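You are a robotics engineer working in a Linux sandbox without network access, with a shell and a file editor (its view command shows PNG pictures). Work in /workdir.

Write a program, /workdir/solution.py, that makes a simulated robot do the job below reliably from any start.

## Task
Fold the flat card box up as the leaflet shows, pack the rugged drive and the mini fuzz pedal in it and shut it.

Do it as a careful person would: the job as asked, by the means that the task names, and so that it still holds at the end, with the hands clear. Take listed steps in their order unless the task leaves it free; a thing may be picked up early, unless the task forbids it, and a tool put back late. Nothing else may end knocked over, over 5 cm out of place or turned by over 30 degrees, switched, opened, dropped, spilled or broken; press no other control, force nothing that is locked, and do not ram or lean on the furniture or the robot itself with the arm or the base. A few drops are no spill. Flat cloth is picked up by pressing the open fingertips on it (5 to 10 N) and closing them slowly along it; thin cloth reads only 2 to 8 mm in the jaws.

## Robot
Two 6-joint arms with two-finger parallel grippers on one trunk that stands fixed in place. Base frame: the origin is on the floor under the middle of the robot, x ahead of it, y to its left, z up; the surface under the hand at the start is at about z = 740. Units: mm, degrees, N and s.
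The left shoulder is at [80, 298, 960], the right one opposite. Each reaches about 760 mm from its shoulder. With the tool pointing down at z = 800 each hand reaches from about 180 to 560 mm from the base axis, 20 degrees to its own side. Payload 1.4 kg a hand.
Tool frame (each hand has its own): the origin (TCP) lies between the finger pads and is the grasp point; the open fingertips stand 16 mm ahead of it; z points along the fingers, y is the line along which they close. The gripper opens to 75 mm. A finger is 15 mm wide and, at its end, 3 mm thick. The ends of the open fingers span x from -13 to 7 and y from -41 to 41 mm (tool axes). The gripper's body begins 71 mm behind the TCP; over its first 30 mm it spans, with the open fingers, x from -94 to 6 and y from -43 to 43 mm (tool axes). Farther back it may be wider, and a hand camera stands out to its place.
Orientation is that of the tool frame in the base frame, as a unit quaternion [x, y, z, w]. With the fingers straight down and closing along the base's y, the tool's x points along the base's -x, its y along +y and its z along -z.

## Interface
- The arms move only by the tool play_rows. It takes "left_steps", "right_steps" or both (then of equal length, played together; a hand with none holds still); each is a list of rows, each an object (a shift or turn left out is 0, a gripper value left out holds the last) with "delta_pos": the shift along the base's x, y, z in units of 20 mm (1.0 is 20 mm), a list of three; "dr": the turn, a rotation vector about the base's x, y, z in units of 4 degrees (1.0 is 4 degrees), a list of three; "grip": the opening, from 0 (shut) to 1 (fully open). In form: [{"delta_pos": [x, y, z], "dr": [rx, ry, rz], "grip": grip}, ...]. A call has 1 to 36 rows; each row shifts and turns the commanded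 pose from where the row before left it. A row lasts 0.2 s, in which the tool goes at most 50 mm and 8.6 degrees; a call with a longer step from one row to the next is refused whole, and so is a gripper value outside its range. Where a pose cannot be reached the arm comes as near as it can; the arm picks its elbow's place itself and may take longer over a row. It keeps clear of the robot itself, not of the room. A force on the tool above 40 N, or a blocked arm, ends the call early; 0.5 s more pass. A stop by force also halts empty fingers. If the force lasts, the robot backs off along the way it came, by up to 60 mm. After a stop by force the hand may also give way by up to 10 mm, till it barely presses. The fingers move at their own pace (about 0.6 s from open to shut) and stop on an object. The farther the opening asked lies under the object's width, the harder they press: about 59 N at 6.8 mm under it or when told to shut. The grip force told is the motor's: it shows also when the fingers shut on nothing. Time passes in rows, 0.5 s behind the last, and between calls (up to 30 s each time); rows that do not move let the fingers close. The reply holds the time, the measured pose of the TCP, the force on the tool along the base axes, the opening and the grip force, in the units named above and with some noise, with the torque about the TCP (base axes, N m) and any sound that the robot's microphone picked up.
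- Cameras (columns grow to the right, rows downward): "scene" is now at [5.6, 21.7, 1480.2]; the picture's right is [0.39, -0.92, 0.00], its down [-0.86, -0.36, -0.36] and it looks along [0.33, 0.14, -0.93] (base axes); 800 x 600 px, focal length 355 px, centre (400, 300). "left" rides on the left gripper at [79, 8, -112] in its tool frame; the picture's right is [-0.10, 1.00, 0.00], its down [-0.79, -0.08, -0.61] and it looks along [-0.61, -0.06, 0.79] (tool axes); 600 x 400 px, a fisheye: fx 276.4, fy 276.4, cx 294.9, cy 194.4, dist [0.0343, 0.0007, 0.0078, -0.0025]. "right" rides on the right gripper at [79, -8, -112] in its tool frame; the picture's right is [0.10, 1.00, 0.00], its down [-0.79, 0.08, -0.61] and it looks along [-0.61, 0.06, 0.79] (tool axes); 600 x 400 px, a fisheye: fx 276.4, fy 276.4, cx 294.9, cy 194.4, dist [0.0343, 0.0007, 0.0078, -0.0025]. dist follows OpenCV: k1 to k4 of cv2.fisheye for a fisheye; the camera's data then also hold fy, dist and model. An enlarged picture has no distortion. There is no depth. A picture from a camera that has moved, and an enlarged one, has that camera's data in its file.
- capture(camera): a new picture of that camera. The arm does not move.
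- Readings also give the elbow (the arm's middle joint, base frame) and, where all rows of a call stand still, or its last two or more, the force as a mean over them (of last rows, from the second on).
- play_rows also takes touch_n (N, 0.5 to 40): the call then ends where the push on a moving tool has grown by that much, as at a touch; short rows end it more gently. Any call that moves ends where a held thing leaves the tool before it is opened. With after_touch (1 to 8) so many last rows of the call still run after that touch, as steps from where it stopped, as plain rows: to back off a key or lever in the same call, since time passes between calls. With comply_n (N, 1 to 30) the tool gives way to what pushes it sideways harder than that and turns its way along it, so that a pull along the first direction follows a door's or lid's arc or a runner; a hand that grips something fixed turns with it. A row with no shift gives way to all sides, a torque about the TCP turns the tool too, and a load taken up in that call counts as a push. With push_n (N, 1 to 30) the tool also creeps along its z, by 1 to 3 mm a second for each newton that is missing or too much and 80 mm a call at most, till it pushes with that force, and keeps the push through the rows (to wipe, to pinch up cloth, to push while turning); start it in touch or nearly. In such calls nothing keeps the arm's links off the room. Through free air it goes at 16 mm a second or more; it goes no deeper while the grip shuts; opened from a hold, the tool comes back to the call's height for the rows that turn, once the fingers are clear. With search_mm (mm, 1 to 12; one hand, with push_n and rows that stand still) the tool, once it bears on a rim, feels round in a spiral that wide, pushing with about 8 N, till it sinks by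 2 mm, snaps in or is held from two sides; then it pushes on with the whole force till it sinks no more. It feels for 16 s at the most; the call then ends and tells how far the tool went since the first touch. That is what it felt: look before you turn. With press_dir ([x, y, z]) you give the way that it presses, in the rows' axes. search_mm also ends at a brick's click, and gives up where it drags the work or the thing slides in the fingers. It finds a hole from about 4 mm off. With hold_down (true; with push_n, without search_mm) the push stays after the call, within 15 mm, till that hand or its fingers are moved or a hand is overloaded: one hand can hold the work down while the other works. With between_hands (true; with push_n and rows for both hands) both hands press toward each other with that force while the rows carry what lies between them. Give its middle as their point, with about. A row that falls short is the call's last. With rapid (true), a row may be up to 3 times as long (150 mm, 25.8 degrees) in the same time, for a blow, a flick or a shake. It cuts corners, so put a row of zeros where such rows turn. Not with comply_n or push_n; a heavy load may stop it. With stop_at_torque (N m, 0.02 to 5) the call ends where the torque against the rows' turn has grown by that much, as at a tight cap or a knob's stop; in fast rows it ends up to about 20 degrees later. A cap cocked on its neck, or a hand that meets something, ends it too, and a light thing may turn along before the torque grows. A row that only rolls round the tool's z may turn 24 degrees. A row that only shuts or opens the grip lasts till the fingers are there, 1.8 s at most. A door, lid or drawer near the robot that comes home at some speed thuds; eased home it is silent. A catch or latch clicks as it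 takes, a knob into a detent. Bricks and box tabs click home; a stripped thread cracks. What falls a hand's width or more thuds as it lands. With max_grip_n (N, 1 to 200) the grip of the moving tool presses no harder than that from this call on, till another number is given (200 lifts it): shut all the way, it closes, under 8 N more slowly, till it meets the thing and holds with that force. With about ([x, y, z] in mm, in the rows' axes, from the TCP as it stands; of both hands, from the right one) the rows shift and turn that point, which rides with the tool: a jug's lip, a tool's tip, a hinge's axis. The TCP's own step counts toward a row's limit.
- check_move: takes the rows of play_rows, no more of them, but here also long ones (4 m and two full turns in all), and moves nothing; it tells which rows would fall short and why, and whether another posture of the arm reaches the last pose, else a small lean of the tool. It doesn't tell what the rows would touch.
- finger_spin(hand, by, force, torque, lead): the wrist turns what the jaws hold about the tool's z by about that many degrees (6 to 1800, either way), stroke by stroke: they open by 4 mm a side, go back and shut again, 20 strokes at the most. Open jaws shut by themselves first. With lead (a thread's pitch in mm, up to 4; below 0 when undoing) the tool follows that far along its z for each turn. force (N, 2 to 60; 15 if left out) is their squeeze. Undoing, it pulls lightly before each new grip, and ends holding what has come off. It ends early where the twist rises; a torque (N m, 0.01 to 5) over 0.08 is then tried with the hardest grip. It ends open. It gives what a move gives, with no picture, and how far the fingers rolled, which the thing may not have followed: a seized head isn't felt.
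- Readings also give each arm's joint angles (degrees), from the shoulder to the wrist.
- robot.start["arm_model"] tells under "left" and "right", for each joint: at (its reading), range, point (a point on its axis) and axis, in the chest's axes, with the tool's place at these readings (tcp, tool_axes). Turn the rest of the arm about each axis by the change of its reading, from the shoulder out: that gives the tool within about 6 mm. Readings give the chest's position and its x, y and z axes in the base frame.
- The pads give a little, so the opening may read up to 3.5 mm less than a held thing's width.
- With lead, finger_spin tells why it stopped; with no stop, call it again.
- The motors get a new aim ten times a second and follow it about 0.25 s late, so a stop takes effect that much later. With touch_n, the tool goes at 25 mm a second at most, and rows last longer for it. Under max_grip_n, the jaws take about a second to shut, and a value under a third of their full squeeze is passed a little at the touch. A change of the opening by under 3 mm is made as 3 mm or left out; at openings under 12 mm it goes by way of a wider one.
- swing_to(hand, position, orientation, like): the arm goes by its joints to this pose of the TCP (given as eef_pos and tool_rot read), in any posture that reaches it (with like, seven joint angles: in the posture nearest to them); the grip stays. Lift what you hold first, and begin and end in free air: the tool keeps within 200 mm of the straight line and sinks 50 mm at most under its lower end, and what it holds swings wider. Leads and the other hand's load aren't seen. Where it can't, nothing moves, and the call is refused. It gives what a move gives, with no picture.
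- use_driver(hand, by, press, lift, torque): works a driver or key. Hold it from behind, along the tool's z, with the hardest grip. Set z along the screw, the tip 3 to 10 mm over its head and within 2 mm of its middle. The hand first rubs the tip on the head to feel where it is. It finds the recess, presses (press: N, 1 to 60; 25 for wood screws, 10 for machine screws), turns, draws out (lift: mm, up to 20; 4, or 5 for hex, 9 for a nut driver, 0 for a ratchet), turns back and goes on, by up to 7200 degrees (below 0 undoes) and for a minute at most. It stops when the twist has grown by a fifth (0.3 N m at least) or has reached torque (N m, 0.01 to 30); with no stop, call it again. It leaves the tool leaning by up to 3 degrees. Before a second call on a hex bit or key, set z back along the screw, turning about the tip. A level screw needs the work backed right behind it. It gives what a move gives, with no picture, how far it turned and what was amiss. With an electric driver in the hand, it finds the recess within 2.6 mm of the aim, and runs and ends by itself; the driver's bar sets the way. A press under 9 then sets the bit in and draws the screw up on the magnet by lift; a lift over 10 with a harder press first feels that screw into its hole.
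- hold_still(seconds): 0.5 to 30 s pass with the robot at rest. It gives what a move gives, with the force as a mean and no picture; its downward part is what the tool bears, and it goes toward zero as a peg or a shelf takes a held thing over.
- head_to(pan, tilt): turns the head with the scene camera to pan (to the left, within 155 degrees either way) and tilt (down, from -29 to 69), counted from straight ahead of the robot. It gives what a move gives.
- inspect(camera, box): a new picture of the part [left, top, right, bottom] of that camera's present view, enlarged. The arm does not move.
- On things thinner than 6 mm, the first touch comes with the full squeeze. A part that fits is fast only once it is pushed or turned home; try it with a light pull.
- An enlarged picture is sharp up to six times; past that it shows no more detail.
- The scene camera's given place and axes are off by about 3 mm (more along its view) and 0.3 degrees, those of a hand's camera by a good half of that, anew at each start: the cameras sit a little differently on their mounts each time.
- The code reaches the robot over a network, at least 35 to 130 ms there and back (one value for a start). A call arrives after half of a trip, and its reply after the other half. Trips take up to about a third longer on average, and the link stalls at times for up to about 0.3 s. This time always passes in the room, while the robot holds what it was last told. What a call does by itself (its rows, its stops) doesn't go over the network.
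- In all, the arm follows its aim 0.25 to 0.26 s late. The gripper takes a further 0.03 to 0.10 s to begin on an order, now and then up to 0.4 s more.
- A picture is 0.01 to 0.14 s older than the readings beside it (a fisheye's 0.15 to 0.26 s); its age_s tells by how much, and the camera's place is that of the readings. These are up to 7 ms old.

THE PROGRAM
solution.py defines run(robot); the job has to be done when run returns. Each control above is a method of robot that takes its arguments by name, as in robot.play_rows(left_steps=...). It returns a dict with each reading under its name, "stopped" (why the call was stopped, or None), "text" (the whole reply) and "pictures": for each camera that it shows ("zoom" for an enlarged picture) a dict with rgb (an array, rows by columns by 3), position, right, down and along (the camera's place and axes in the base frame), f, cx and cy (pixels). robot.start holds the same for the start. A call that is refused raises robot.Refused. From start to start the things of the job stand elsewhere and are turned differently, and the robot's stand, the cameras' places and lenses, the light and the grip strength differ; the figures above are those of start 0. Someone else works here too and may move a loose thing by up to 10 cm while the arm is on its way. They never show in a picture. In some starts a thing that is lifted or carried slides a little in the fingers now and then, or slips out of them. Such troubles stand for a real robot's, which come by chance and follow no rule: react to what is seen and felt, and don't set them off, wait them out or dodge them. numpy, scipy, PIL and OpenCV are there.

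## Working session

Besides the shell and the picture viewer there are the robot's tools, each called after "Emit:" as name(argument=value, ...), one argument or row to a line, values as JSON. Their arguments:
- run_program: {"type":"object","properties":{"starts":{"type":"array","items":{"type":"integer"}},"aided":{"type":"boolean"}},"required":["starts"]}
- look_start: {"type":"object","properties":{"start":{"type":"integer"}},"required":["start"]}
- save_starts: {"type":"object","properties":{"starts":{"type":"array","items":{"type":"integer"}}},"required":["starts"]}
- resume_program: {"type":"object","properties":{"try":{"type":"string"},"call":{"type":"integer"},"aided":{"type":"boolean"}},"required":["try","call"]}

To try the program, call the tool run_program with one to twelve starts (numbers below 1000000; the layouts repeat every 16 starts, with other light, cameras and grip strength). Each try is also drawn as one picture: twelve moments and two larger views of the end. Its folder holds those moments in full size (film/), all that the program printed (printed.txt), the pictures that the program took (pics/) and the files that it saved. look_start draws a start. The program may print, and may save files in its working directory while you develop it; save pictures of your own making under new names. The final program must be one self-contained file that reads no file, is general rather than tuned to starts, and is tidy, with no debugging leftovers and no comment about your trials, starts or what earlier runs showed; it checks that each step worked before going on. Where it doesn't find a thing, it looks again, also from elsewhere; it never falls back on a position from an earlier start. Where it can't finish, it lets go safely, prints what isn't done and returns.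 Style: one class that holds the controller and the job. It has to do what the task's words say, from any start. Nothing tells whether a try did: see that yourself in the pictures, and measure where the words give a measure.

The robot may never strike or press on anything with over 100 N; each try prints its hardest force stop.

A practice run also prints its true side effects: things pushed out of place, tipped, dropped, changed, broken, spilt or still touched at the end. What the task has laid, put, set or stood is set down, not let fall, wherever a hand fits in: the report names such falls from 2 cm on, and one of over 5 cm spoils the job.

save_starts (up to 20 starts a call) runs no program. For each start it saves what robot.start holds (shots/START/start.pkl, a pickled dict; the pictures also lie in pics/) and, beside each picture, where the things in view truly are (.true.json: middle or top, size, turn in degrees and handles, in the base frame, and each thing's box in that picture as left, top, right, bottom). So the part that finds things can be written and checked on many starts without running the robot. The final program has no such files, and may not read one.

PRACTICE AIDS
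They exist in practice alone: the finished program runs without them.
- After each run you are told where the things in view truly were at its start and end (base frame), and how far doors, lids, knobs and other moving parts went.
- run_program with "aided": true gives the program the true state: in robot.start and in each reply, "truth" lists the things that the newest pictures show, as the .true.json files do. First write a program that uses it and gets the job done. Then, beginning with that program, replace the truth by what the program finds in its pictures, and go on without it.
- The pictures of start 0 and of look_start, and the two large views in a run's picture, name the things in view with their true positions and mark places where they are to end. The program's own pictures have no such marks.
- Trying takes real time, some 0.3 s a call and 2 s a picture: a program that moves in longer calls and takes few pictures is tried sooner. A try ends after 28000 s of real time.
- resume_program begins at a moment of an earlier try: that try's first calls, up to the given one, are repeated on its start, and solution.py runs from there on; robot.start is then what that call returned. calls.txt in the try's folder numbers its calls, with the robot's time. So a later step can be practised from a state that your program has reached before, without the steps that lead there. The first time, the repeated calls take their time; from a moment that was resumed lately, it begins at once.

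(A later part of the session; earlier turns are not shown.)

```bash
cd /workdir && cat dev/c_see.py
```

```text
    # ---- pictures

    def picture(self, reply, name):
        camera = dict(reply['pictures'][name])
        u, _, v = np.linalg.svd(np.array([camera['right'], camera['down'], camera['along']]).T)
        camera.update(axes=u @ v, position=np.array(camera['position'], float))
        rgb = camera['rgb'].astype(np.float32)
        camera['light'] = rgb.mean(-1)
        red, green, blue = np.moveaxis(rgb, -1, 0) / (camera['light'] + 15)
        camera.update(card=red - blue, pedal=blue - green, drive=red - green + rgb[..., 0] / 200,
                      scale=camera['f'] / (camera['position'][2] - TABLE) * 0.9)
        return camera

    def look(self, at=None, span=300):
        """A picture from the head: the whole view, or an enlarged one span mm high round a point."""
        if at is None:
            camera = self.overview = self.picture(self.call('capture', camera='scene'), 'scene')
        else:
            view = self.overview
            half = np.clip(span / 2 * view['f'] / ((at - view['position']) @ view['axes'][:, 2]), 50, 290)
            half = np.array([half * 4 / 3, half])
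            middle = np.clip(project(view, at), half, [800, 600] - half)
            frame = [int(value) for value in (*(middle - half), *(middle + half))]
            camera = self.picture(self.call('inspect', camera='scene', box=frame), 'zoom')
        return dict(camera, position=camera['position'] + self.scene_shift)

    def from_above(self, camera, image):
        """The picture as a map of the table, indexed like MAP."""
        pixels = np.float32(project(camera, MAP))
        return cv2.remap(cv2.GaussianBlur(image, (0, 0), 1.5 * camera['scale']), pixels, None, cv2.INTER_LINEAR,
                         borderMode=cv2.BORDER_REPLICATE)

    def search(self, camera, tint, solids, names, pose, reach, sweep):
        """The pose within reach mm and sweep degrees at which a thing's outline stands out best."""
        slopes = np.array(np.gradient(self.from_above(camera, camera[tint])))
        slopes /= np.linalg.norm(slopes, axis=0) + 0.03
        near = np.linalg.norm(MAP[..., :2] - pose[:2], axis=2) < reach
        best = -np.inf, pose
        for heading in pose[2] + np.arange(-sweep, sweep + 1, 3):
            eye = unplaced([*pose[:2], heading], camera['position'])
            points, ways = silhouette(solids, names, eye)
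            flat = cast(points, eye)
            normals = outward(cast(points + ways, eye) - flat)
            cells = np.rint(rz(heading)[:2, :2] @ flat.T / CELL).astype(int)
            half, scores = abs(cells).max(), 0
            for slope, parts in zip(slopes, rz(heading)[:2, :2] @ normals.T):
                kernel = np.zeros((2 * half + 1,) * 2, np.float32)
                np.add.at(kernel, tuple(cells + half), -parts / len(parts))
                scores += cv2.filter2D(slope, -1, kernel)[near]
            if scores.max() > best[0]:
                best = scores.max(), np.array([*MAP[near][scores.argmax(), :2], heading])
        return best[1]

    def fit_rim(self, camera, tint, outline, place, count, radii):
        """Fit count numbers, with which place(numbers, points) lays an outline on the picture's edges.

        Gives the numbers, how many of the outline's points agree, and the numbers' covariance."""
        numbers = np.zeros(count)
        for radius in radii:
            rim, ways = outline
            pixels = project(camera, place(numbers, rim))
            normals = -outward(project(camera, place(numbers, rim + ways)) - pixels)
            steps = np.arange(-radius - 3, radius + 3.1, 0.5)
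            lines = pixels[:, None] + normals[:, None] * steps[:, None]
            drop = np.nan_to_num(-gaussian_filter1d(sample(camera[tint], lines, np.nan), 1.5, axis=1, order=1))
            drop *= np.roll(sample(camera['light'], lines), -5, 1) > 30
            best = drop[:, 6:-6].argmax(1) + 6
            before, peak, after = (drop[np.arange(len(best)), best + k] for k in (-1, 0, 1))
            found = (peak > 0.02) & (peak > before) & (peak > after)
            if found.sum() < 20:
                return numbers, 0, None
            offset = steps[best] + 0.25 * (before - after) / (before - 2 * peak + after - 1e-9)
            edges, normals, rim = (pixels + normals * offset[:, None])[found], normals[found], rim[found]
            fit = least_squares(
                lambda x: np.r_[((project(camera, place(x, rim)) - edges) * normals).sum(1), 0.02 * x],
                numbers, loss='cauchy', f_scale=radius / 8)
            numbers = fit.x
        agreeing = int((abs(fit.fun[:-count]) < max(0.8, 1.1 * camera['scale'])).sum())
        return numbers, agreeing, np.linalg.inv(fit.jac.T @ fit.jac)

    def locate(self, camera, tint, solids, names, pose, reach, sweep, give=lambda points: 0):
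        """A thing's pose, the share of its outline that the picture bears out, and how far the outline had to give.

        give(points) is the one way in which the outline may differ from the solids'."""
        pose = self.search(camera, tint, solids, names, pose, reach, sweep)
        outline = silhouette(solids, names, unplaced(pose, camera['position']))
        radii = [round(max(camera['scale'], 0.8) * radius) for radius in (9, 5, 3)]
        change, agreeing, _ = self.fit_rim(
            camera, tint, outline, lambda x, points: placed(pose + x[:3], points + x[3] * give(points)), 4, radii)
        return pose + change[:3], agreeing / len(outline[0]), change[3]

    def fluted_angle(self, camera, name):
        """A panel's fold angle, from where the flutes in its cut edge show; None if they don't."""
        corners = np.array(PANELS[name][3])
        runs = [np.linspace(a, b, int(abs(b[0] - a[0]))) for a, b in zip(corners, corners[1:])
                if abs(b[0] - a[0]) > 1.5 * abs(b[1] - a[1])]
        edge = np.concatenate(runs)
        shifts = np.arange(-3.75, 3.8, 0.75) if 'ear' in name else np.zeros(1)
        rows = np.array([[np.c_[edge, np.full(len(edge), z + shift)] for shift in shifts] for z in (0.75, 2.25)])
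        angles, scores = np.arange(-45.0, 140), []
        for angle in angles:
            points = placed(self.box, folded(name, {**self.folds, name: angle}, rows)[0])
            low, high = np.log(sample(camera['light'], project(camera, points)) + 10)
            waves = np.exp(2j * np.pi * edge[:, 0] / FLUTE)
            parts = np.cumsum([len(run) for run in runs[:-1]])
            strength = sum(abs(part @ (wave - wave.mean()))
                           for part, wave in zip(np.split(high - low, parts, 1), np.split(waves, parts)))
            scores.append((strength * (1 - 0.03 * abs(shifts))).max() / len(edge))
        self.score = max(scores), max(s for a, s in zip(angles, scores) if abs(a - angles[np.argmax(scores)]) > 12)
        self.note('flute', name, angles[np.argmax(scores)], int(100*self.score[0]), int(100*self.score[1]))
        return angles[np.argmax(scores)] if max(scores) > 0.14 else None

    def outlined_angles(self, camera, names, **ranges):
        """The fold angles, from their ranges, with which the named panels' outline fits the picture best."""
        eye = self.in_box(camera['position'])
        tint = cv2.GaussianBlur(camera['card'], (0, 0), camera['scale'])

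        def score(angles):
            points, ways = silhouette(box_solids({**self.folds, **dict(zip(ranges, angles))}), names, eye)
            pixels = project(camera, placed(self.box, points))
            normals = 2 * camera['scale'] * outward(project(camera, placed(self.box, points + ways)) - pixels)
            contrast = sample(tint, pixels + normals, np.nan) - sample(tint, pixels - normals, np.nan)
            return np.nansum(np.tanh(contrast / 0.3) - 0.35)
        return dict(zip(ranges, max(product(*ranges.values()), key=score)))

    def hand_view(self, hand):
        """A picture from a hand, placed where that camera truly is as far as the arm's errors are known."""
        self.call('hold_still', seconds=0.5)
        camera = self.picture(self.call('capture', camera=hand), hand)
        tcp, axes = forward(hand, self.joints(hand))
        camera['arm'] = self.joints(hand), self.way[hand].copy(), (camera['position'] - tcp) @ axes, axes.T @ camera['axes']
        camera['position'], camera['axes'] = self.camera_pose(hand, camera['arm'], self.errors[hand])
        return camera

    def camera_pose(self, hand, arm, errors):
        q, way, mount, mount_axes = arm
        tcp, axes = self.true_tcp(hand, q, way, errors)
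        return tcp + axes @ (mount + errors[9:12]), axes @ turn(errors[12:]) @ mount_axes

    def sight_blank(self, hand):
        """Learn the arm's errors from where its camera sees the flat blank."""
        camera = self.hand_view(hand)
        eye = camera['position']
        rim, ways = silhouette(box_solids({}), PANELS, self.in_box(eye))
        first = np.zeros(3)
        if len(self.sightings[hand]) < 2:
            warmth = cv2.GaussianBlur(np.clip(camera['card'], 0, 0.7), (0, 0), 3)
            inner, outer = (placed(self.box, rim + side * np.cross(ways, UP))[::2] - eye for side in (-9, 9))
            grid = np.stack(np.meshgrid(*[np.arange(-8, 8.1, 2)] * 3), -1).reshape(-1, 3)
            first = max(grid, key=lambda x: np.nansum(sample(warmth, project(camera, inner @ turn(x) + eye), np.nan)
                                                      - sample(warmth, project(camera, outer @ turn(x) + eye), np.nan)))

        def place(x, points):
            return (placed(self.box, points) - eye - x[:3]) @ turn(first + x[3:]) + eye
        x, agreeing, spread = self.fit_rim(camera, 'card', (rim, ways), place, 6, (20, 14, 9, 6, 4, 4))
        if agreeing < 70:
            return
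        weight = np.linalg.cholesky(np.linalg.inv(spread + np.diag([0.6**2] * 3 + [0.17**2] * 3))).T
        self.sightings[hand].append((camera['arm'], eye + x[:3], turn(first + x[3:]) @ camera['axes'], weight))
        self.fit_errors(hand)

    def fit_errors(self, hand):
        usual = np.array([1, 1.5, 1.5, 4, 4, 4, 6, 6, 2, 1.7, 1.7, 1.7, 0.2, 0.2, 0.2])

        def misfit(errors):
            parts = [errors / usual]
            for arm, position, axes, weight in self.sightings[hand]:
                at, model_axes = self.camera_pose(hand, arm, errors)
                parts.append(weight @ np.r_[position - at, turn_of(axes @ model_axes.T)])
            return np.concatenate(parts)
        self.errors[hand] = least_squares(misfit, self.errors[hand], loss='soft_l1', f_scale=2).x

    def calibrate(self, hand, views):
        """Sight the flat blank from several postures; sightings count only if the blank lay still meanwhile."""
        s, known = SIGN[hand], len(self.sightings[hand])
        for _ in range(3):
            before = self.box
            for x, y, z, tilt, roll, spin in views:
                at = placed(self.bench, [x, s * y, z])
                for more in range(0, 51 - tilt, 10):
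                    axes = rz(self.bearing(hand, at)) @ ry(-tilt - more) @ rx(s * roll) @ rz(s * spin) @ DOWN
                    if self.reaches(hand, at, axes, 8):
                        self.travel(**{hand: dict(at=at, axes=axes, gap=0)})
                        self.sight_blank(hand)
                        break
            self.park(hand)
            self.find_box(PANELS)
            if abs(self.box - before).max() < 3 and len(self.sightings[hand]) > known + len(views) / 2:
                return
            del self.sightings[hand][known:]
            self.fit_errors(hand)
        raise RuntimeError(f'the {hand} hand does not see the blank')

    # ---- finding things

    def find_blank(self):
        solids = box_solids({})
        for pan, tilt in ((10, 62), (30, 55), (-15, 55)):
            self.call('head_to', pan=pan, tilt=tilt)
            self.box = self.search(self.look(), 'card', solids, PANELS, np.array([430.0, 100, 0]), 450, 180)
            self.box, share, height = self.locate(self.look(self.on_box(50, 0), 560), 'card', solids, PANELS, self.box,
                                                  30, 6, lambda points: UP)
            if share > 0.45:
                self.scene_shift[2] -= height
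                return
        raise RuntimeError('the flat box is not to be seen')

    def find_box(self, names, middle=(50, 0, 0), span=430):
        """Find the box again by the named panels, whose fold angles are certain; gives the picture."""
        solids = box_solids(self.folds)
        for _ in range(3):
            camera = self.look(self.on_box(*middle), span)
            pose, share, _ = self.locate(camera, 'card', solids, names, self.box, 50, 21)
            self.note('box', pose, share)
            if share > 0.45:
                self.box = pose
                return camera
            self.box = self.search(self.look(), 'card', solids, names, self.box, 250, 75)
        raise RuntimeError('the box is not to be seen')

    def find_item(self, name):
        """Look for an item with the head, then with the hands from over the table."""
        solids = item_solids(name)
        near, reach = (self.items[name], 200) if name in self.items else (np.array([440.0, 0, 0]), 350)
        for reach in (reach, 450):
            pose = self.search(self.look(), name, solids, solids, near, reach, 90)
            if self.sight_item(name, self.look(placed(pose, [0, 0, 0]), 260), pose, 30):
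                return
        for hand, x in product(HANDS[::-1], (300, 430)):
            at = np.array([x, 60 + SIGN[hand] * 230, TABLE + 200])
            self.travel(**{hand: dict(at=at, axes=self.leaning(hand, [at]), gap=75)})
            found = self.sight_item(name, self.hand_view(hand), np.r_[at[:2], 0], 250)
            self.park(hand)
            if found:
                return
        raise RuntimeError(f'the {name} is not to be seen')

    def sight_item(self, name, camera, pose, reach):
        solids = item_solids(name)
        pose = self.search(camera, name, solids, solids, pose, reach, 90)
        pose, share, growth = self.locate(camera, name, solids, solids, pose, 20, 9,
                                          lambda points: points * [2, 2, 0] / ITEMS[name])
        self.note('item', name, pose, int(100*share), growth)
        seen = share > 0.5 and abs(growth) < 2.5
        if seen:
            self.items[name] = pose
        return seen

    def item_area(self, name):
        return placed(self.items[name], item_solids(name)[name])

    def map_table(self):
        """Find the table's near edge and how much room there is at each place between the things that stay."""
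        camera = self.look(np.array([430.0, 40, TABLE]), 800)
        card, pedal, light = (self.from_above(camera, camera[tint]) for tint in ('card', 'pedal', 'light'))
        blank = [placed(self.box, corners) for corners in box_solids({}).values()]
        loose = covered(blank, 12) | covered(map(self.item_area, ITEMS), 33)
        beside = covered(blank, 40) & ~loose
        slopes = np.gradient(np.log(light + 20))
        steps = np.median(slopes[0][:, abs(MAP[0, :, 1] - 50) < 300], axis=1)
        self.edge = MAP[np.where(MAP[:, 0, 0] < self.box[0], steps, 0).argmax(), 0, 0]
        odd = (np.hypot(card - np.median(card[beside]), pedal - np.median(pedal[beside])) > 0.2) | (np.hypot(*slopes) > 0.09)
        odd = cv2.morphologyEx(np.uint8(odd & ~loose & (MAP[..., 0] > self.edge + 10)), cv2.MORPH_OPEN, np.ones((2, 2)))
        self.room = distances(odd == 0)

    def choose_bench(self, nearer=0):
        """The pose for the work: near where both hands reach best, well on the table and clear of other things."""
        def cost(pose):
            area = covered([placed(pose, corners) for corners in (*box_solids({}).values(), ELBOW_ROOM)])
            return np.linalg.norm(pose - best) + np.maximum(8 - self.room[area], 0).sum() / 10
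        best = BENCH - [nearer / 2, 0, 0]
        self.bench = min((np.maximum(BENCH + [-x, y, 0], [self.edge + 70, 0, 0])
                          for x in range(0, nearer + 9, 4) for y in range(0, 21, 5)), key=cost)
```

```bash
cd /workdir && cat dev/d_job.py
```

```text
    # ---- the tray

    def drag_blank(self):
        """Press on the flat blank with both hands and slide it to the bench."""
        def track(point):
            return [placed(pose, point) for pose in self.blank_way()]
        places = ((170, 55), (-10, -20)) if self.folds['left side'] else ((35, 108), (35, -108))
        tracks = {hand: track([*place, CARD]) for hand, place in zip(HANDS, places)}
        axes = {hand: self.leaning(hand, tracks[hand], 5) for hand in HANDS}
        self.travel(**{hand: dict(at=tracks[hand][0] + 50 * UP, axes=axes[hand], gap=0) for hand in HANDS})
        self.move(50, 25, True, **{hand: dict(at=tracks[hand][0] + 6 * UP, axes=axes[hand]) for hand in HANDS})
        self.move(30, **{hand: dict(at=tracks[hand][0], axes=axes[hand], push=-8 * UP) for hand in HANDS})
        goals = {hand: track(self.in_box(self.tip(hand)[0]))[-1] for hand in HANDS}
        self.move(30, **{hand: [dict(at=at, push=3.5 * (at - last) / (np.linalg.norm(at - last) + 1) - 8 * UP)
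                                for last, at in zip(points, points[1:])] for hand, points in tracks.items()})
        for _ in range(8):
            lacks = {hand: (goals[hand] - self.tip(hand)[0]) * [1, 1, 0] for hand in HANDS}
            if max(map(np.linalg.norm, lacks.values())) < 3:
                break
            self.move(**{hand: dict(push=self.push[hand] + lack / max(np.linalg.norm(lack) / 1.5, 6), seconds=0.4)
                         for hand, lack in lacks.items()})
        self.move(30, **{hand: [dict(push=-4 * UP), dict(at=tracks[hand][-1] + 40 * UP, push=0 * UP)] for hand in HANDS})

    def hold_floor(self, hand, x, y, tilt=35, spin=0, toward=90, press=20):
        """Press the box to the table."""
        axes = lean(tilt, -toward * SIGN[hand], -spin * SIGN[hand])
        self.travel(**{hand: self.spot((x, y, 85), axes)})
        self.move(80, 25, True, **{hand: self.spot((x, y, 12), axes)})
        self.move(15, **{hand: [self.spot((x, y, 4), axes, push=-force * UP) for force in (2, press)]})

    def pry(self, hand, edge, inward, spin, roll, span=65):
        """Bend a flat panel a little off the table: one finger presses beyond its crease, the other pad lifts its edge.

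        inward is the heading from the point on the edge toward the crease, spin the tool's heading."""
        across = rz(inward)
        finger = 1 if (lean(0, 0, spin)[:, 1] @ across[:, 0]) > 0 else -1

        def spot(z, tilt, gap, press=0):
            return self.spot([*edge, z] + span * across[:, 0], turn(-tilt * across[:, 1]) @ lean(slant, spin, spin), gap,
                             finger, -press * UP)
        for slant in range(0, 41, 4):
            point = spot(CARD, -roll, span)
            if self.reaches(hand, point['at'], point['axes'], 7):
                break
        tilt, level = 4, 2.7
        self.travel(**{hand: spot(75, tilt, span + 9)})
        self.move(60, 25, True, **{hand: spot(25, tilt, span + 9)})
        self.go(hand, **spot(12, tilt, span + 9), speed=30, within=2)
        self.move(12, **{hand: spot(CARD, tilt, span + 9, 2)})
        for _ in range(4):
            self.move(20, 5, **{hand: [spot(CARD, tilt, span + 9, 22), dict(seconds=0.4)]})
            lack = level - np.degrees(self.tip(hand)[1][:, 2] @ rz(self.box[2]) @ across[:, 0]) / cosd(slant)
            self.note('tilt', tilt, level - lack, 0)
            if abs(lack) < 0.7:
                break
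            tilt = min(tilt + np.clip(1.2 * lack, -2, 2), 8)
        self.move(**{hand: [dict(spot(CARD, tilt, span, 22), gap=span - 9), dict(seconds=0.8)]})
        self.move(20, 10, squeeze=15, **{hand: [
            dict(spot(CARD, tilt - 4, span, 22), gap=span - 13), dict(spot(CARD, tilt - 7, span, 22), gap=span - 34),
            dict(spot(CARD, -roll, span - 8, 22), gap=span - 34), dict(seconds=2)]})
        held = self.width(hand) > span - 29
        self.move(40, **{hand: [spot(CARD, -roll, 75, 12), spot(25, -roll, 75), spot(75, 0, 75)]})
        return held

    def fold_side(self, hand):
        s = SIGN[hand]

        def spot(y, z, gap=30, push=(0, 0)):
            return self.spot((-15, s * y, z), lean(38, -90 * s) @ ry(-18), gap, s, (0, s * push[0], push[1]))

        def arc(angle):
            along, normal = np.array([cosd(angle), sind(angle)]), np.array([-sind(angle), cosd(angle)])
            slope = max(angle, 52)
            at = [91.4, 1.5] + 43.6 * along - 1.5 * normal - 11 * np.array([cosd(slope), sind(slope)])
            return spot(*at, 30, np.interp(angle, [15, 50, 135, 150], [4, 5, 6.5, 12]) * normal - along)
        self.hold_floor(OTHER[hand], -15, -20 * s)
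        self.travel(**{hand: spot(146, 75)})
        self.move(60, 30, True, **{hand: [spot(146, 20), spot(142, 8)]})
        self.move(10, **{hand: [spot(142, 1, push=(0, -1)), dict(seconds=0.4)]})
        level = self.fingertip(hand, s)[2]
        self.move(12, **{hand: [spot(142, level + 2), spot(128, level + 3, push=(-2, 0.5))]})
        self.follow(hand, [arc(angle) for angle in (20, 35, 50, 65, 80, 95, 108, 121, 133)])
        self.move(20, **{hand: [arc(142), arc(150)]})
        self.call('hold_still', seconds=5)
        self.move(30, **{hand: [arc(135), dict(arc(115), push=0.5 * arc(115)['push']), dict(arc(90), push=0 * UP), spot(115, 50), spot(115, 85)]})

    def nudge_side(self, hand):
        """Push a side that has sagged upright again."""
        s = SIGN[hand]

        def spot(y, z, force=0):
            return self.spot((0, s * y, z), lean(15, -90 * s), push=(0, -s * force, 0))
        self.hold_floor(OTHER[hand], -8, -22 * s, 33, 15)
        self.travel(**{hand: spot(125, 80)})
        self.move(60, 25, True, **{hand: spot(125, 30)})
        self.move(20, **{hand: [spot(96, 30, 3), dict(seconds=2), spot(115, 30)]})

    def fold_ear(self, hand, end):
        """Sweep an ear (end -1 at the front, 1 at the back) round till it nearly lies against its side."""
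        s = SIGN[hand]
        side = rx(-3 * s)

        def arc(angle, back=0, up=0, force=0.0):
            tilt = np.interp(angle, [70, 130], [18, -8])
            axes = side @ (lean(tilt, -45 * s, 52 * s) if end < 0 else rx(-s * tilt) @ lean(8, 0))
            along = side @ [end * cosd(angle), -s * sind(angle), 0]
            normal = side @ [-end * sind(angle), -s * cosd(angle), 0]
            height = np.interp(angle, [60, 110], [14, 22])
            at = ([end * 63.1, s * 91.4, 1.5 + up] + height * side[:, 2] + 38 * along
                  - (1.5 + back + finger_reach(axes, normal, 42 - height)) * normal)
            return self.spot(at, axes, push=force * normal)
        start = min(self.folds[hand + (' back ear' if end > 0 else ' front ear')] - 4, -18)
        self.travel(**{hand: arc(start, 10, 65)})
        self.move(60, 25, True, **{hand: arc(start, 10)})
        self.move(25, **{hand: [arc(angle, force=0.8) for angle in np.linspace(start + 3, 160 + 5 * end, 13)]})
        self.call('hold_still', seconds=4)
        self.move(40, **{hand: [arc(150), arc(150, 0, 30), arc(150, 0, 65)]})

    def inner_wall(self, angles, run=44.3):
        """A point on the inner wall's outer face, run mm from its crease, and the direction into it."""
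        ways = np.array([[-cosd(angle), 0, sind(angle)] for angle in np.cumsum(angles)])
        normal = np.cross([0, 1, 0], ways[2])
        return [-66.6, 50, 1.5] + [43.2, 6.6, run] @ ways - 1.5 * normal, normal

    def raise_front(self, start=None):
        """Lift the front panels by their edge and crease the wall's top.

        With a start angle there is room for the finger beside the edge; else it slides up to it on the table."""
        def lift(front, depth, force=1.0, off=0):
            edge = self.inner_wall((front, min(front / 2, 6) * force, min(front / 2, 5) * force))[0]
            inward = [-66.6, 50, 1.5] - edge
            inward /= np.linalg.norm(inward)
            way = np.cross(inward, [0, 1, 0])
            tilt = np.interp(front, [0, 50, 90], [8, 20, 14])
            at = edge - depth * ry(-tilt)[:, 2] - [off, 0, 0]
            push = np.interp(front, [0, 10, 30], [-1.5, 3.3, 2.8]) * way + np.interp(front, [12, 55], [5.5, 0]) * inward
            return self.spot(at, ry(-tilt) @ rx(-np.interp(front, [25, 60], [0, 20])) @ lean(0, 0, -90),
                             np.interp(front, [30, 70], [70, 42]), -1, force * push, way=way)
        self.hold_floor('right', 15, -30, 30, 55)
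        if start is None:
            self.travel(left=lift(0, -75, 0, -2))
            self.move(50, 25, True, left=[lift(0, -35, 0, 6), lift(0, -6, 0, 6)])
            self.move(15, left=[dict(lift(0, 0, 0, 5), push=-2 * UP), dict(lift(0, 1), seconds=1)])
        else:
            self.travel(left=lift(start, -55, 0, -20))
            self.move(40, 25, True, left=lift(start, -15, 0, 8))
            self.move(40, 25, True, left=[lift(start, -6, 0, 8), lift(start, 13, 0, 8)])
            self.move(15, left=dict(lift(start + 3, 15), seconds=1))
        for front, depth in ((12, 16), (20, 17), (32, 18), (46, 21), (60, 25), (75, 29), (88, 30)):
            if front > (start or 0) + 3:
                self.follow('left', [lift(front, depth)], most=2)
        self.crease_top()

    def crease_top(self):
        """Bend the top of the upright front wall over, pushing square to it close above the crease."""
        hinge = np.array([-62, 50, 44])

        def bend(angle, force):
            slope = min(angle - 6, 85)
            return self.spot(hinge + ry(angle) @ (24 * UP), ry(-12) @ rx(-20) @ lean(0, 0, -90), 42, -1,
                             ry(slope) @ [force, 0, 0])
        angle, force = 0, 7
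        for _ in range(16):
            point = bend(angle + 16, force)
            self.move(15, left=[point, dict(seconds=0.4)], right=dict(push=point['push'] * [-0.7, -0.7, 0] - 20 * UP))
            x, _, z = self.fingertip('left', -1) - hinge
            self.note('crease', angle, force, x, z)
            if x < -4 or np.hypot(x, z) > 42:
                break
            force = min(force + (1.5 if atand(x, z) < angle + 8 else 0.4), 17)
            angle = atand(x, z)
            if angle > 100:
                break
        if angle < 85:
            raise RuntimeError('the top does not bend')
        self.folds['top'] = 56
        self.move(30, left=[dict(seconds=3), bend(75, 6), bend(55, 0)], right=dict(push=-20 * UP))
        at = self.tip('left')[0]
        self.move(50, left=[dict(at=at + rz(self.box[2]) @ [-35, 0, up]) for up in (5, 50)])

    def lock_front(self):
        """Roll the inner wall over with the far finger, squeeze the double wall and rock it till the tabs click."""
        def roll(angles, tilt, gap, ahead=0.0, down=0.0, off=0, up=0):
            at, normal = self.inner_wall(angles, np.interp(sum(angles), [180, 216], [24, 32]))
            at += [-np.interp(sum(angles), [130, 200], [3, 0]), 0, up] - off * normal
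            return self.spot(at, ry(-tilt) @ rx(-22) @ lean(0, 0, -90), gap, 1, (ahead, 0, -down))

        def rock(tilt, down, gap=0):
            return self.spot((-63.5 + tilt / 4, 50, 14), ry(tilt) @ rx(-22) @ lean(0, 0, -90), gap, push=-down * UP)

        def bear_on(point):
            """Make for a waypoint, trimming the push by how far off it the fingertip stays."""
            for _ in range(4):
                self.move(15, left=[dict(point, push=point['push'] + rz(self.box[2]) @ trim), dict(seconds=0.6)])
                x, y, z = self.in_box(self.tip('left')[0]) - self.in_box(point['at'])
                trim[:] -= [0.12 * np.clip(x - 2, -7, 3), 0.08 * y, 0.25 * np.clip(z + 2, -8, 4)]
                if x > -2.5 and z < 6:
                    return
                if x < -11 or z > 14:
                    break
            raise RuntimeError('the inner wall slipped from under the finger')
        trim, self.clicks = np.zeros(3), 0
        self.hold_floor('right', 22, -34, 30, 55, press=17)
        self.travel(left=roll((51, 54, 10), 15, 0, off=12, up=45))
        self.move(50, 25, True, left=roll((51, 54, 10), 15, 0, off=12))
        self.move(15, left=[roll((62, 58, 12), 20, 30, 1.2, 1.2), dict(seconds=0.6)])
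        for step in (((72, 66, 13), 28, 54, 1.6, 2.8), ((86, 68, 13), 28, 38, 3.5, 3.5), ((90, 78, 15), 18, 37, 3, 7),
                     ((90, 86, 25), 10, 38, 1.5, 9.5), ((90, 86, 40), 5, 38, 0, 10), ((90, 86, 55), 3, 32, 0, 9.5),
                     ((90, 86, 70), 0, 25, 0, 7), ((90, 86, 85), 0, 17, 0, 6)):
            bear_on(roll(*step))
        for back, ahead in (0, 13), (-6, 16), (-10, 18):
            self.move(10, 8, left=[rock(back, 2), dict(seconds=0.8)])
            if self.width('left') < 12:
                self.move(10, 8, squeeze=15, left=[rock(ahead, 5), dict(seconds=2)])
            if self.clicks > 1:
                break
        self.move(30, left=[dict(gap=24), rock(5, 0, 40)])

    def wall_grip(self, angle=0, up=0, gap=0, force=0):
        """The left hand's waypoint on the front wall of the tray, which is tipped back by angle."""
        crease = np.array([66.6, 0, 1.5])
        return self.spot(crease + ry(angle) @ ([-63.3, 30, 14 + up] - crease), ry(angle) @ lean(28, -90, -90), gap,
                         push=-force * UP)

    def take_tray(self):
        """Slide the tray onto the bench by its front wall, and keep hold of it."""
        self.travel(left=self.wall_grip(0, 65, 30))
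        self.go('left', **self.wall_grip(0, 40, 30), within=3)
        self.go('left', **self.wall_grip(0, 0, 30), within=2)
        self.move(left=[self.wall_grip(), dict(seconds=0.6)])
        self.check_grip('left', 6, 12, 'the front wall')
        self.box = self.bench.copy()
        self.go('left', **self.wall_grip(0, 1), speed=30, spin=15, within=2)

    def release_tray(self):
        self.move(25, 15, left=[self.wall_grip(force=1), self.wall_grip(gap=30), dict(seconds=0.4)])

    def bend_back(self):
        """Tip the tray back, so that the table bends the back wall."""
        self.take_tray()
        arc = [self.wall_grip(angle, force=3.5) for angle in (8, 18, 28, 33, 38)]
        arc = [point for point in arc if self.reaches('left', point['at'], point['axes'], 0)]
        self.move(25, 15, left=arc + [dict(seconds=2)] + [self.wall_grip(angle, force=2) for angle in (28, 18, 8)])
        self.release_tray()

    # ---- the lid

    def wing_grip(self, hand, back, lid, wing=0, gap=0, out=0, push=(0, 0, 0)):
        """The waypoint at which a hand has the upper corner of its wing between the jaws."""
        s = SIGN[hand]
        at, axes = folded(hand + ' wing', {'back': back, 'lid': lid, hand + ' wing': wing}, (194, s * 109, 1.5))
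        axes = axes @ ry(90) @ lean(36, -90 * s, -90 * s)
        return self.spot(at - out * axes[:, 2], axes, gap, push=push)

    def raise_lid(self):
        def lift(back, force=2.2, out=0, up=0):
            at, lid = folded('lid', dict(back=back, lid=min(back / 3, 8)), (185, 122.6, 0))
            axes = lean(np.interp(back, [4, 22, 35], [45, 62, 68]), -70 - back / 6, -np.interp(back, [0, 90], [12, 96]))
            return self.spot(at + np.interp(back, [22, 45], [17, 32]) * axes[:, 2] + [0, out, up], axes, 40, 1,
                             force * lid[:, 2] - [0, 0.5 * force * cosd(back), 0], way=lid[:, 2])
        self.hold_floor('right', -12, -30, 35, 45, 45)
        start = max(4, self.folds['back'] + self.folds['lid'] - 10)
        press = -1.0 * (start < 6)
        self.travel(left=lift(start, 0, 24, 75))
        self.move(60, 25, True, left=lift(start, 0, 24 + start / 2, 6))
        self.move(25, left=[lift(start, 1.5 * press, 22), lift(start, press, -6)])
        for back in (12, 22, 35, 50, 65, 80, 90):
            if back > start:
                self.follow('left', [lift(back)], 6, 1.5, 35)
        self.move(20, left=[self.wing_grip('left', 90, 6, 0, 12, push=(-1.5, 0, 0)), dict(seconds=0.4), dict(gap=0), dict(seconds=0.6)])
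        self.check_grip('left', 1, 4.5, 'the left wing')
        self.move(left=dict(push=np.array([-1.5, 0, -3])))
        self.rise('right')
        angles = 90, 4, self.folds['right wing']
        self.travel(right=[self.spot((-10, -130, 180), lean(35, 90, 70), 50), self.wing_grip('right', *angles, 50, 70)])
        self.go('right', **self.wing_grip('right', *angles, 50), within=2)
        self.move(right=[self.wing_grip('right', *angles), dict(seconds=0.6)])
        self.check_grip('right', 1, 4.5, 'the right wing')

    def check_grip(self, hand, least, most, what):
        if not least < self.width(hand) < most:
            raise RuntimeError(f'no grip on {what}')

    def flap_grip(self, back, lid, flap, gap=0, out=0):
        """The right hand's waypoint on the flap; where the lid leans far back, the hand leans a little ahead of it."""
        at, axes = folded('flap', dict(back=back, lid=lid, flap=flap), (248, -35, 1.5))
        axes = axes @ ry(90 - max(0, 160 - 1.7 * (back + lid) - flap)) @ lean(38, 90, 90)
        return self.spot(at - out * axes[:, 2], axes, gap)

    def take_flap(self, *angles):
        self.travel(right=self.flap_grip(*angles, 60, 55))
        self.go('right', **self.flap_grip(*angles, 60), within=2)
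        self.move(right=[self.flap_grip(*angles), dict(seconds=0.6)])
        self.check_grip('right', 1, 4.5, 'the flap')

    def fold_flap(self):
        def both(*steps):
            self.move(40, 20, left=[dict(self.wing_clamp('left', 170, 0, 0, 0, *step[:2]), push=-2 * UP) for step in steps],
                      right=[self.flap_grip(*step) for step in steps])
        self.take_flap(90, 6, 0)
        both((88, 3, 25), (85, 0, 50), (82, 0, 75), (80, 0, 95))
        self.call('hold_still', seconds=2)
        both((84, 0, 75), (88, 0, 55))
        self.move(50, right=[self.flap_grip(88, 0, 55, 24), self.flap_grip(88, 0, 55, 24, 40)])

    def crease_flap(self):
        """With the lid leaning back, turn the flap so far that it springs back to a little under square."""
        start = np.array([self.folds[name] for name in ('back', 'lid', 'flap')])
        self.take_tray()
        self.move(left=self.wall_grip(force=5))
        self.take_flap(*start)
        self.move(40, 20, right=[self.flap_grip(*angles) for angles in np.linspace(start, (42, 0, 135), 8)[1:]])
        self.call('hold_still', seconds=4)
        self.check_grip('right', 1, 4.5, 'the flap')
        self.move(40, 25, right=[self.flap_grip(46, 3, *step) for step in ((115,), (95,), (76,), (76, 30), (76, 30, 45))])
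        self.folds['flap'] = 74
        self.release_tray()

    def wing_clamp(self, hand, wing, gap, force=0.0, out=0, back=90, lid=4, ahead=0):
        """The waypoint at which the near fingertip bears on the wing, the far finger being behind the lid."""
        s = SIGN[hand]
        at, _ = folded(hand + ' wing', {'back': back, 'lid': lid, hand + ' wing': wing}, (182, s * 111, 0))
        axes = ry(90 - back - lid) @ lean(55, -88 * s, -88 * s)
        return self.spot(at + [ahead, s * (out + 3), 0], axes, gap, -s, (0, -s * force, 0))

    def fold_wing(self, hand):
        """Twist the held wing in, then clamp it flat against the lid, so that it springs back to just over square."""
        def brace(force):
            return {OTHER[hand]: dict(push=rz(self.box[2]) @ [-1.5, SIGN[hand] * force, -3])}

        def clamp(ahead):
            self.go(hand, **self.wing_clamp(hand, 68, 42, out=12, ahead=ahead), speed=30, within=3)
            for wing, gap, force in (70, 42, 0.5), (90, 40, 3), (110, 32, 4), (130, 24, 4), (150, 16, 3), (170, 0, 1):
                self.move(15, **{hand: [self.wing_clamp(hand, wing, gap, force, ahead=ahead * gap / 42), dict(seconds=0.4)]},
                          **brace(force))
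                if self.width(hand) > max(gap + 5, 12):
                    self.move(30, **{hand: [dict(gap=50), self.wing_clamp(hand, 90, 50, out=20, ahead=ahead)]}, **brace(0))
                    return False
            return True
        twist = [self.wing_grip(hand, 90, 4, wing) for wing in np.linspace(self.folds[hand + ' wing'], 135, 10)[1:]]
        self.move(40, 20, **{hand: twist + [dict(seconds=3)]}, **brace(0))
        self.check_grip(hand, 1, 6, f'the {hand} wing')
        self.move(50, 25, **{hand: [self.wing_grip(hand, 90, 4, *step) for step in ((115,), (95,), (70,), (70, 24), (70, 24, 45))]})
        self.move(80, 35, True, **{hand: [self.wing_grip(hand, 90, 4, 20, 40, 60), self.wing_clamp(hand, 68, 42, out=35)]})
        if not any(clamp(ahead + 2 * SIGN[hand]) for ahead in (2, 11, 20, -7)):
            raise RuntimeError(f'the {hand} wing does not fold')

    def release_wing(self, hand, back=90, lid=4):
        self.move(30, **{hand: [self.wing_clamp(hand, *step, back, lid)
                                for step in ((170, 0, 0, 0), (150, 30, 0, 0), (110, 50, 0, 0), (90, 50, 0, 30))]})

    def fold_lid_parts(self):
        try:
            self.raise_lid()
            self.fold_wing('right')
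            self.fold_wing('left')
            self.release_wing('right')
            self.travel(right=self.spot((50, -130, 230), lean(30, 90, 85), 42))
            self.fold_flap()
        finally:
            # The lid's spring would shove the tray away from the opening left hand.
            if self.push['right'][2] > -10:
                self.let_go('right')
                self.travel(right=self.spot((-10, -130, 200), lean(35, 90, 70)))
                self.hold_floor('right', -12, -30, 35, 45, 45, 12)
        self.release_wing('left', 84, 0)

    def hook_lid(self, back, lid):
        """Hook the lid's top with the far finger and draw it upright."""
        def hook(back, lid, depth, force=0.0, behind=0, up=0):
            slant = max(0, 105 - back - lid)
            at, axes = folded('lid', dict(back=back, lid=lid), (232.6 - depth * cosd(slant), -12, -depth * sind(slant)))
            return self.spot(at + [behind, 0, up], lean(33, -62, -85), 75, 1, force * np.minimum(axes[:, 2], [1, 0, 0]))
        self.travel(left=hook(back, lid, 21, 0, 25, 75))
        self.move(60, 25, True, left=hook(back, lid, 21, 0, 25))
        self.move(40, left=[hook(back + 10, lid, 21, 0.4), hook(back / 2 + 50, lid / 2 + 5, 22, 0.9), hook(90, 24, 24, 1.7)])

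    def hold_rim(self):
        """Pin the box with the right fingers on the top of its front wall, beside the flap's way."""
        def spot(z, push=(0, 0, 0)):
            return self.spot((-63.5, -73, z), ry(-5) @ lean(40, 90, 150), push=push)
        self.travel(right=spot(95))
        self.go('right', **spot(54), speed=40, within=2)
        self.move(15, right=[spot(48), dict(spot(47, (1, 1.5, -12)), seconds=1)])

    def tuck_flap(self):
        """Hold the lid down with the far finger, turn the flap in with the near one, and swing it behind the front wall."""
        hinge = np.array([70, -20, 44.5])

        def pinch(lid, pitch, gap, press, shove=0.0, run=78):
            """The far fingertip on the lid, run mm from its hinge, and the hand pitched against it."""
            swing = ry(90 - lid)
            return self.spot(hinge + swing @ [-run, 0, 5.5], swing @ ry(-pitch) @ lean(38, -90, -90), gap, 1,
                             (shove, 0, -press))

        def felt():
            """The lid's angle and the far fingertip's run."""
            x, _, z = self.fingertip('left', 1) - hinge
            self.note('felt', atand(-x, z) + atand(5.5, np.hypot(x, z)), np.hypot(x, z))
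            return atand(-x, z) + atand(5.5, np.hypot(x, z)), np.hypot(x, z)
        self.move(22, 15, left=[pinch(35, 60, 75, 1.1, -1.5, 98), pinch(51, 42, 75, 1.5, -1.2, 90),
                                pinch(66, 26, 75, 1.6, -0.4, 80), dict(seconds=1)])
        press = 1.8 + np.clip(0.4 * (66 - felt()[0]), -1.3, 1.5)
        self.move(15, left=pinch(66, 26, 66, press, 0.8))
        for shove in (1.4, 2.3, 3.2, 4.1, 5):
            self.move(8, left=[pinch(67, 31, 48, press, shove), dict(seconds=0.6)])
            if felt()[1] < 80:
                break
        self.move(15, 12, left=pinch(74, 30, 48, press + 0.6, shove))
        for press in press + np.arange(0.6, 5, 1.2):
            self.move(15, 12, left=[pinch(81, 25, 48, press, 0.7 * shove), dict(seconds=0.4)])
            if felt()[0] > 78:
                break
        if felt()[0] < 71:
            raise RuntimeError('the flap does not go in')
        # The near finger must be off the lid's end before the hand turns, or the jaws lever the lid open.
        self.move(20, 12, left=[pinch(81, 22, 56, press, -1.5, 80), pinch(82, 17, 68, press, -1.5, 80)])
        self.move(40, right=[dict(push=0 * UP), dict(at=self.on_box(-85, -90, 58))])
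        self.move(20, 15, left=[pinch(84, 0, 68, press, -0.4, 80), pinch(87, -14, 68, press + 1, -0.4, 80)])
        for press in (9, 13):
            self.move(20, left=[pinch(93, -18, 68, press, -1, 84), dict(seconds=0.6)])
            if felt()[0] > 91:
                break
        self.call('hold_still', seconds=12)

    def press_lid(self):
        """Press a lid home whose flap is already behind the front wall."""
        axes = lean(35, -90)
        self.travel(left=self.spot((-30, 0, 110), axes))
        self.move(25, left=[self.spot((-30, 0, 55), axes, push=-3 * UP), self.spot((-30, 0, 45), axes, push=-10 * UP)])
        self.call('hold_still', seconds=20)
        self.rise('left')

    def shut_lid(self):
        self.hold_rim()
        self.hook_lid(self.folds['back'], self.folds['lid'])
        self.tuck_flap()
        self.rise('left')
```

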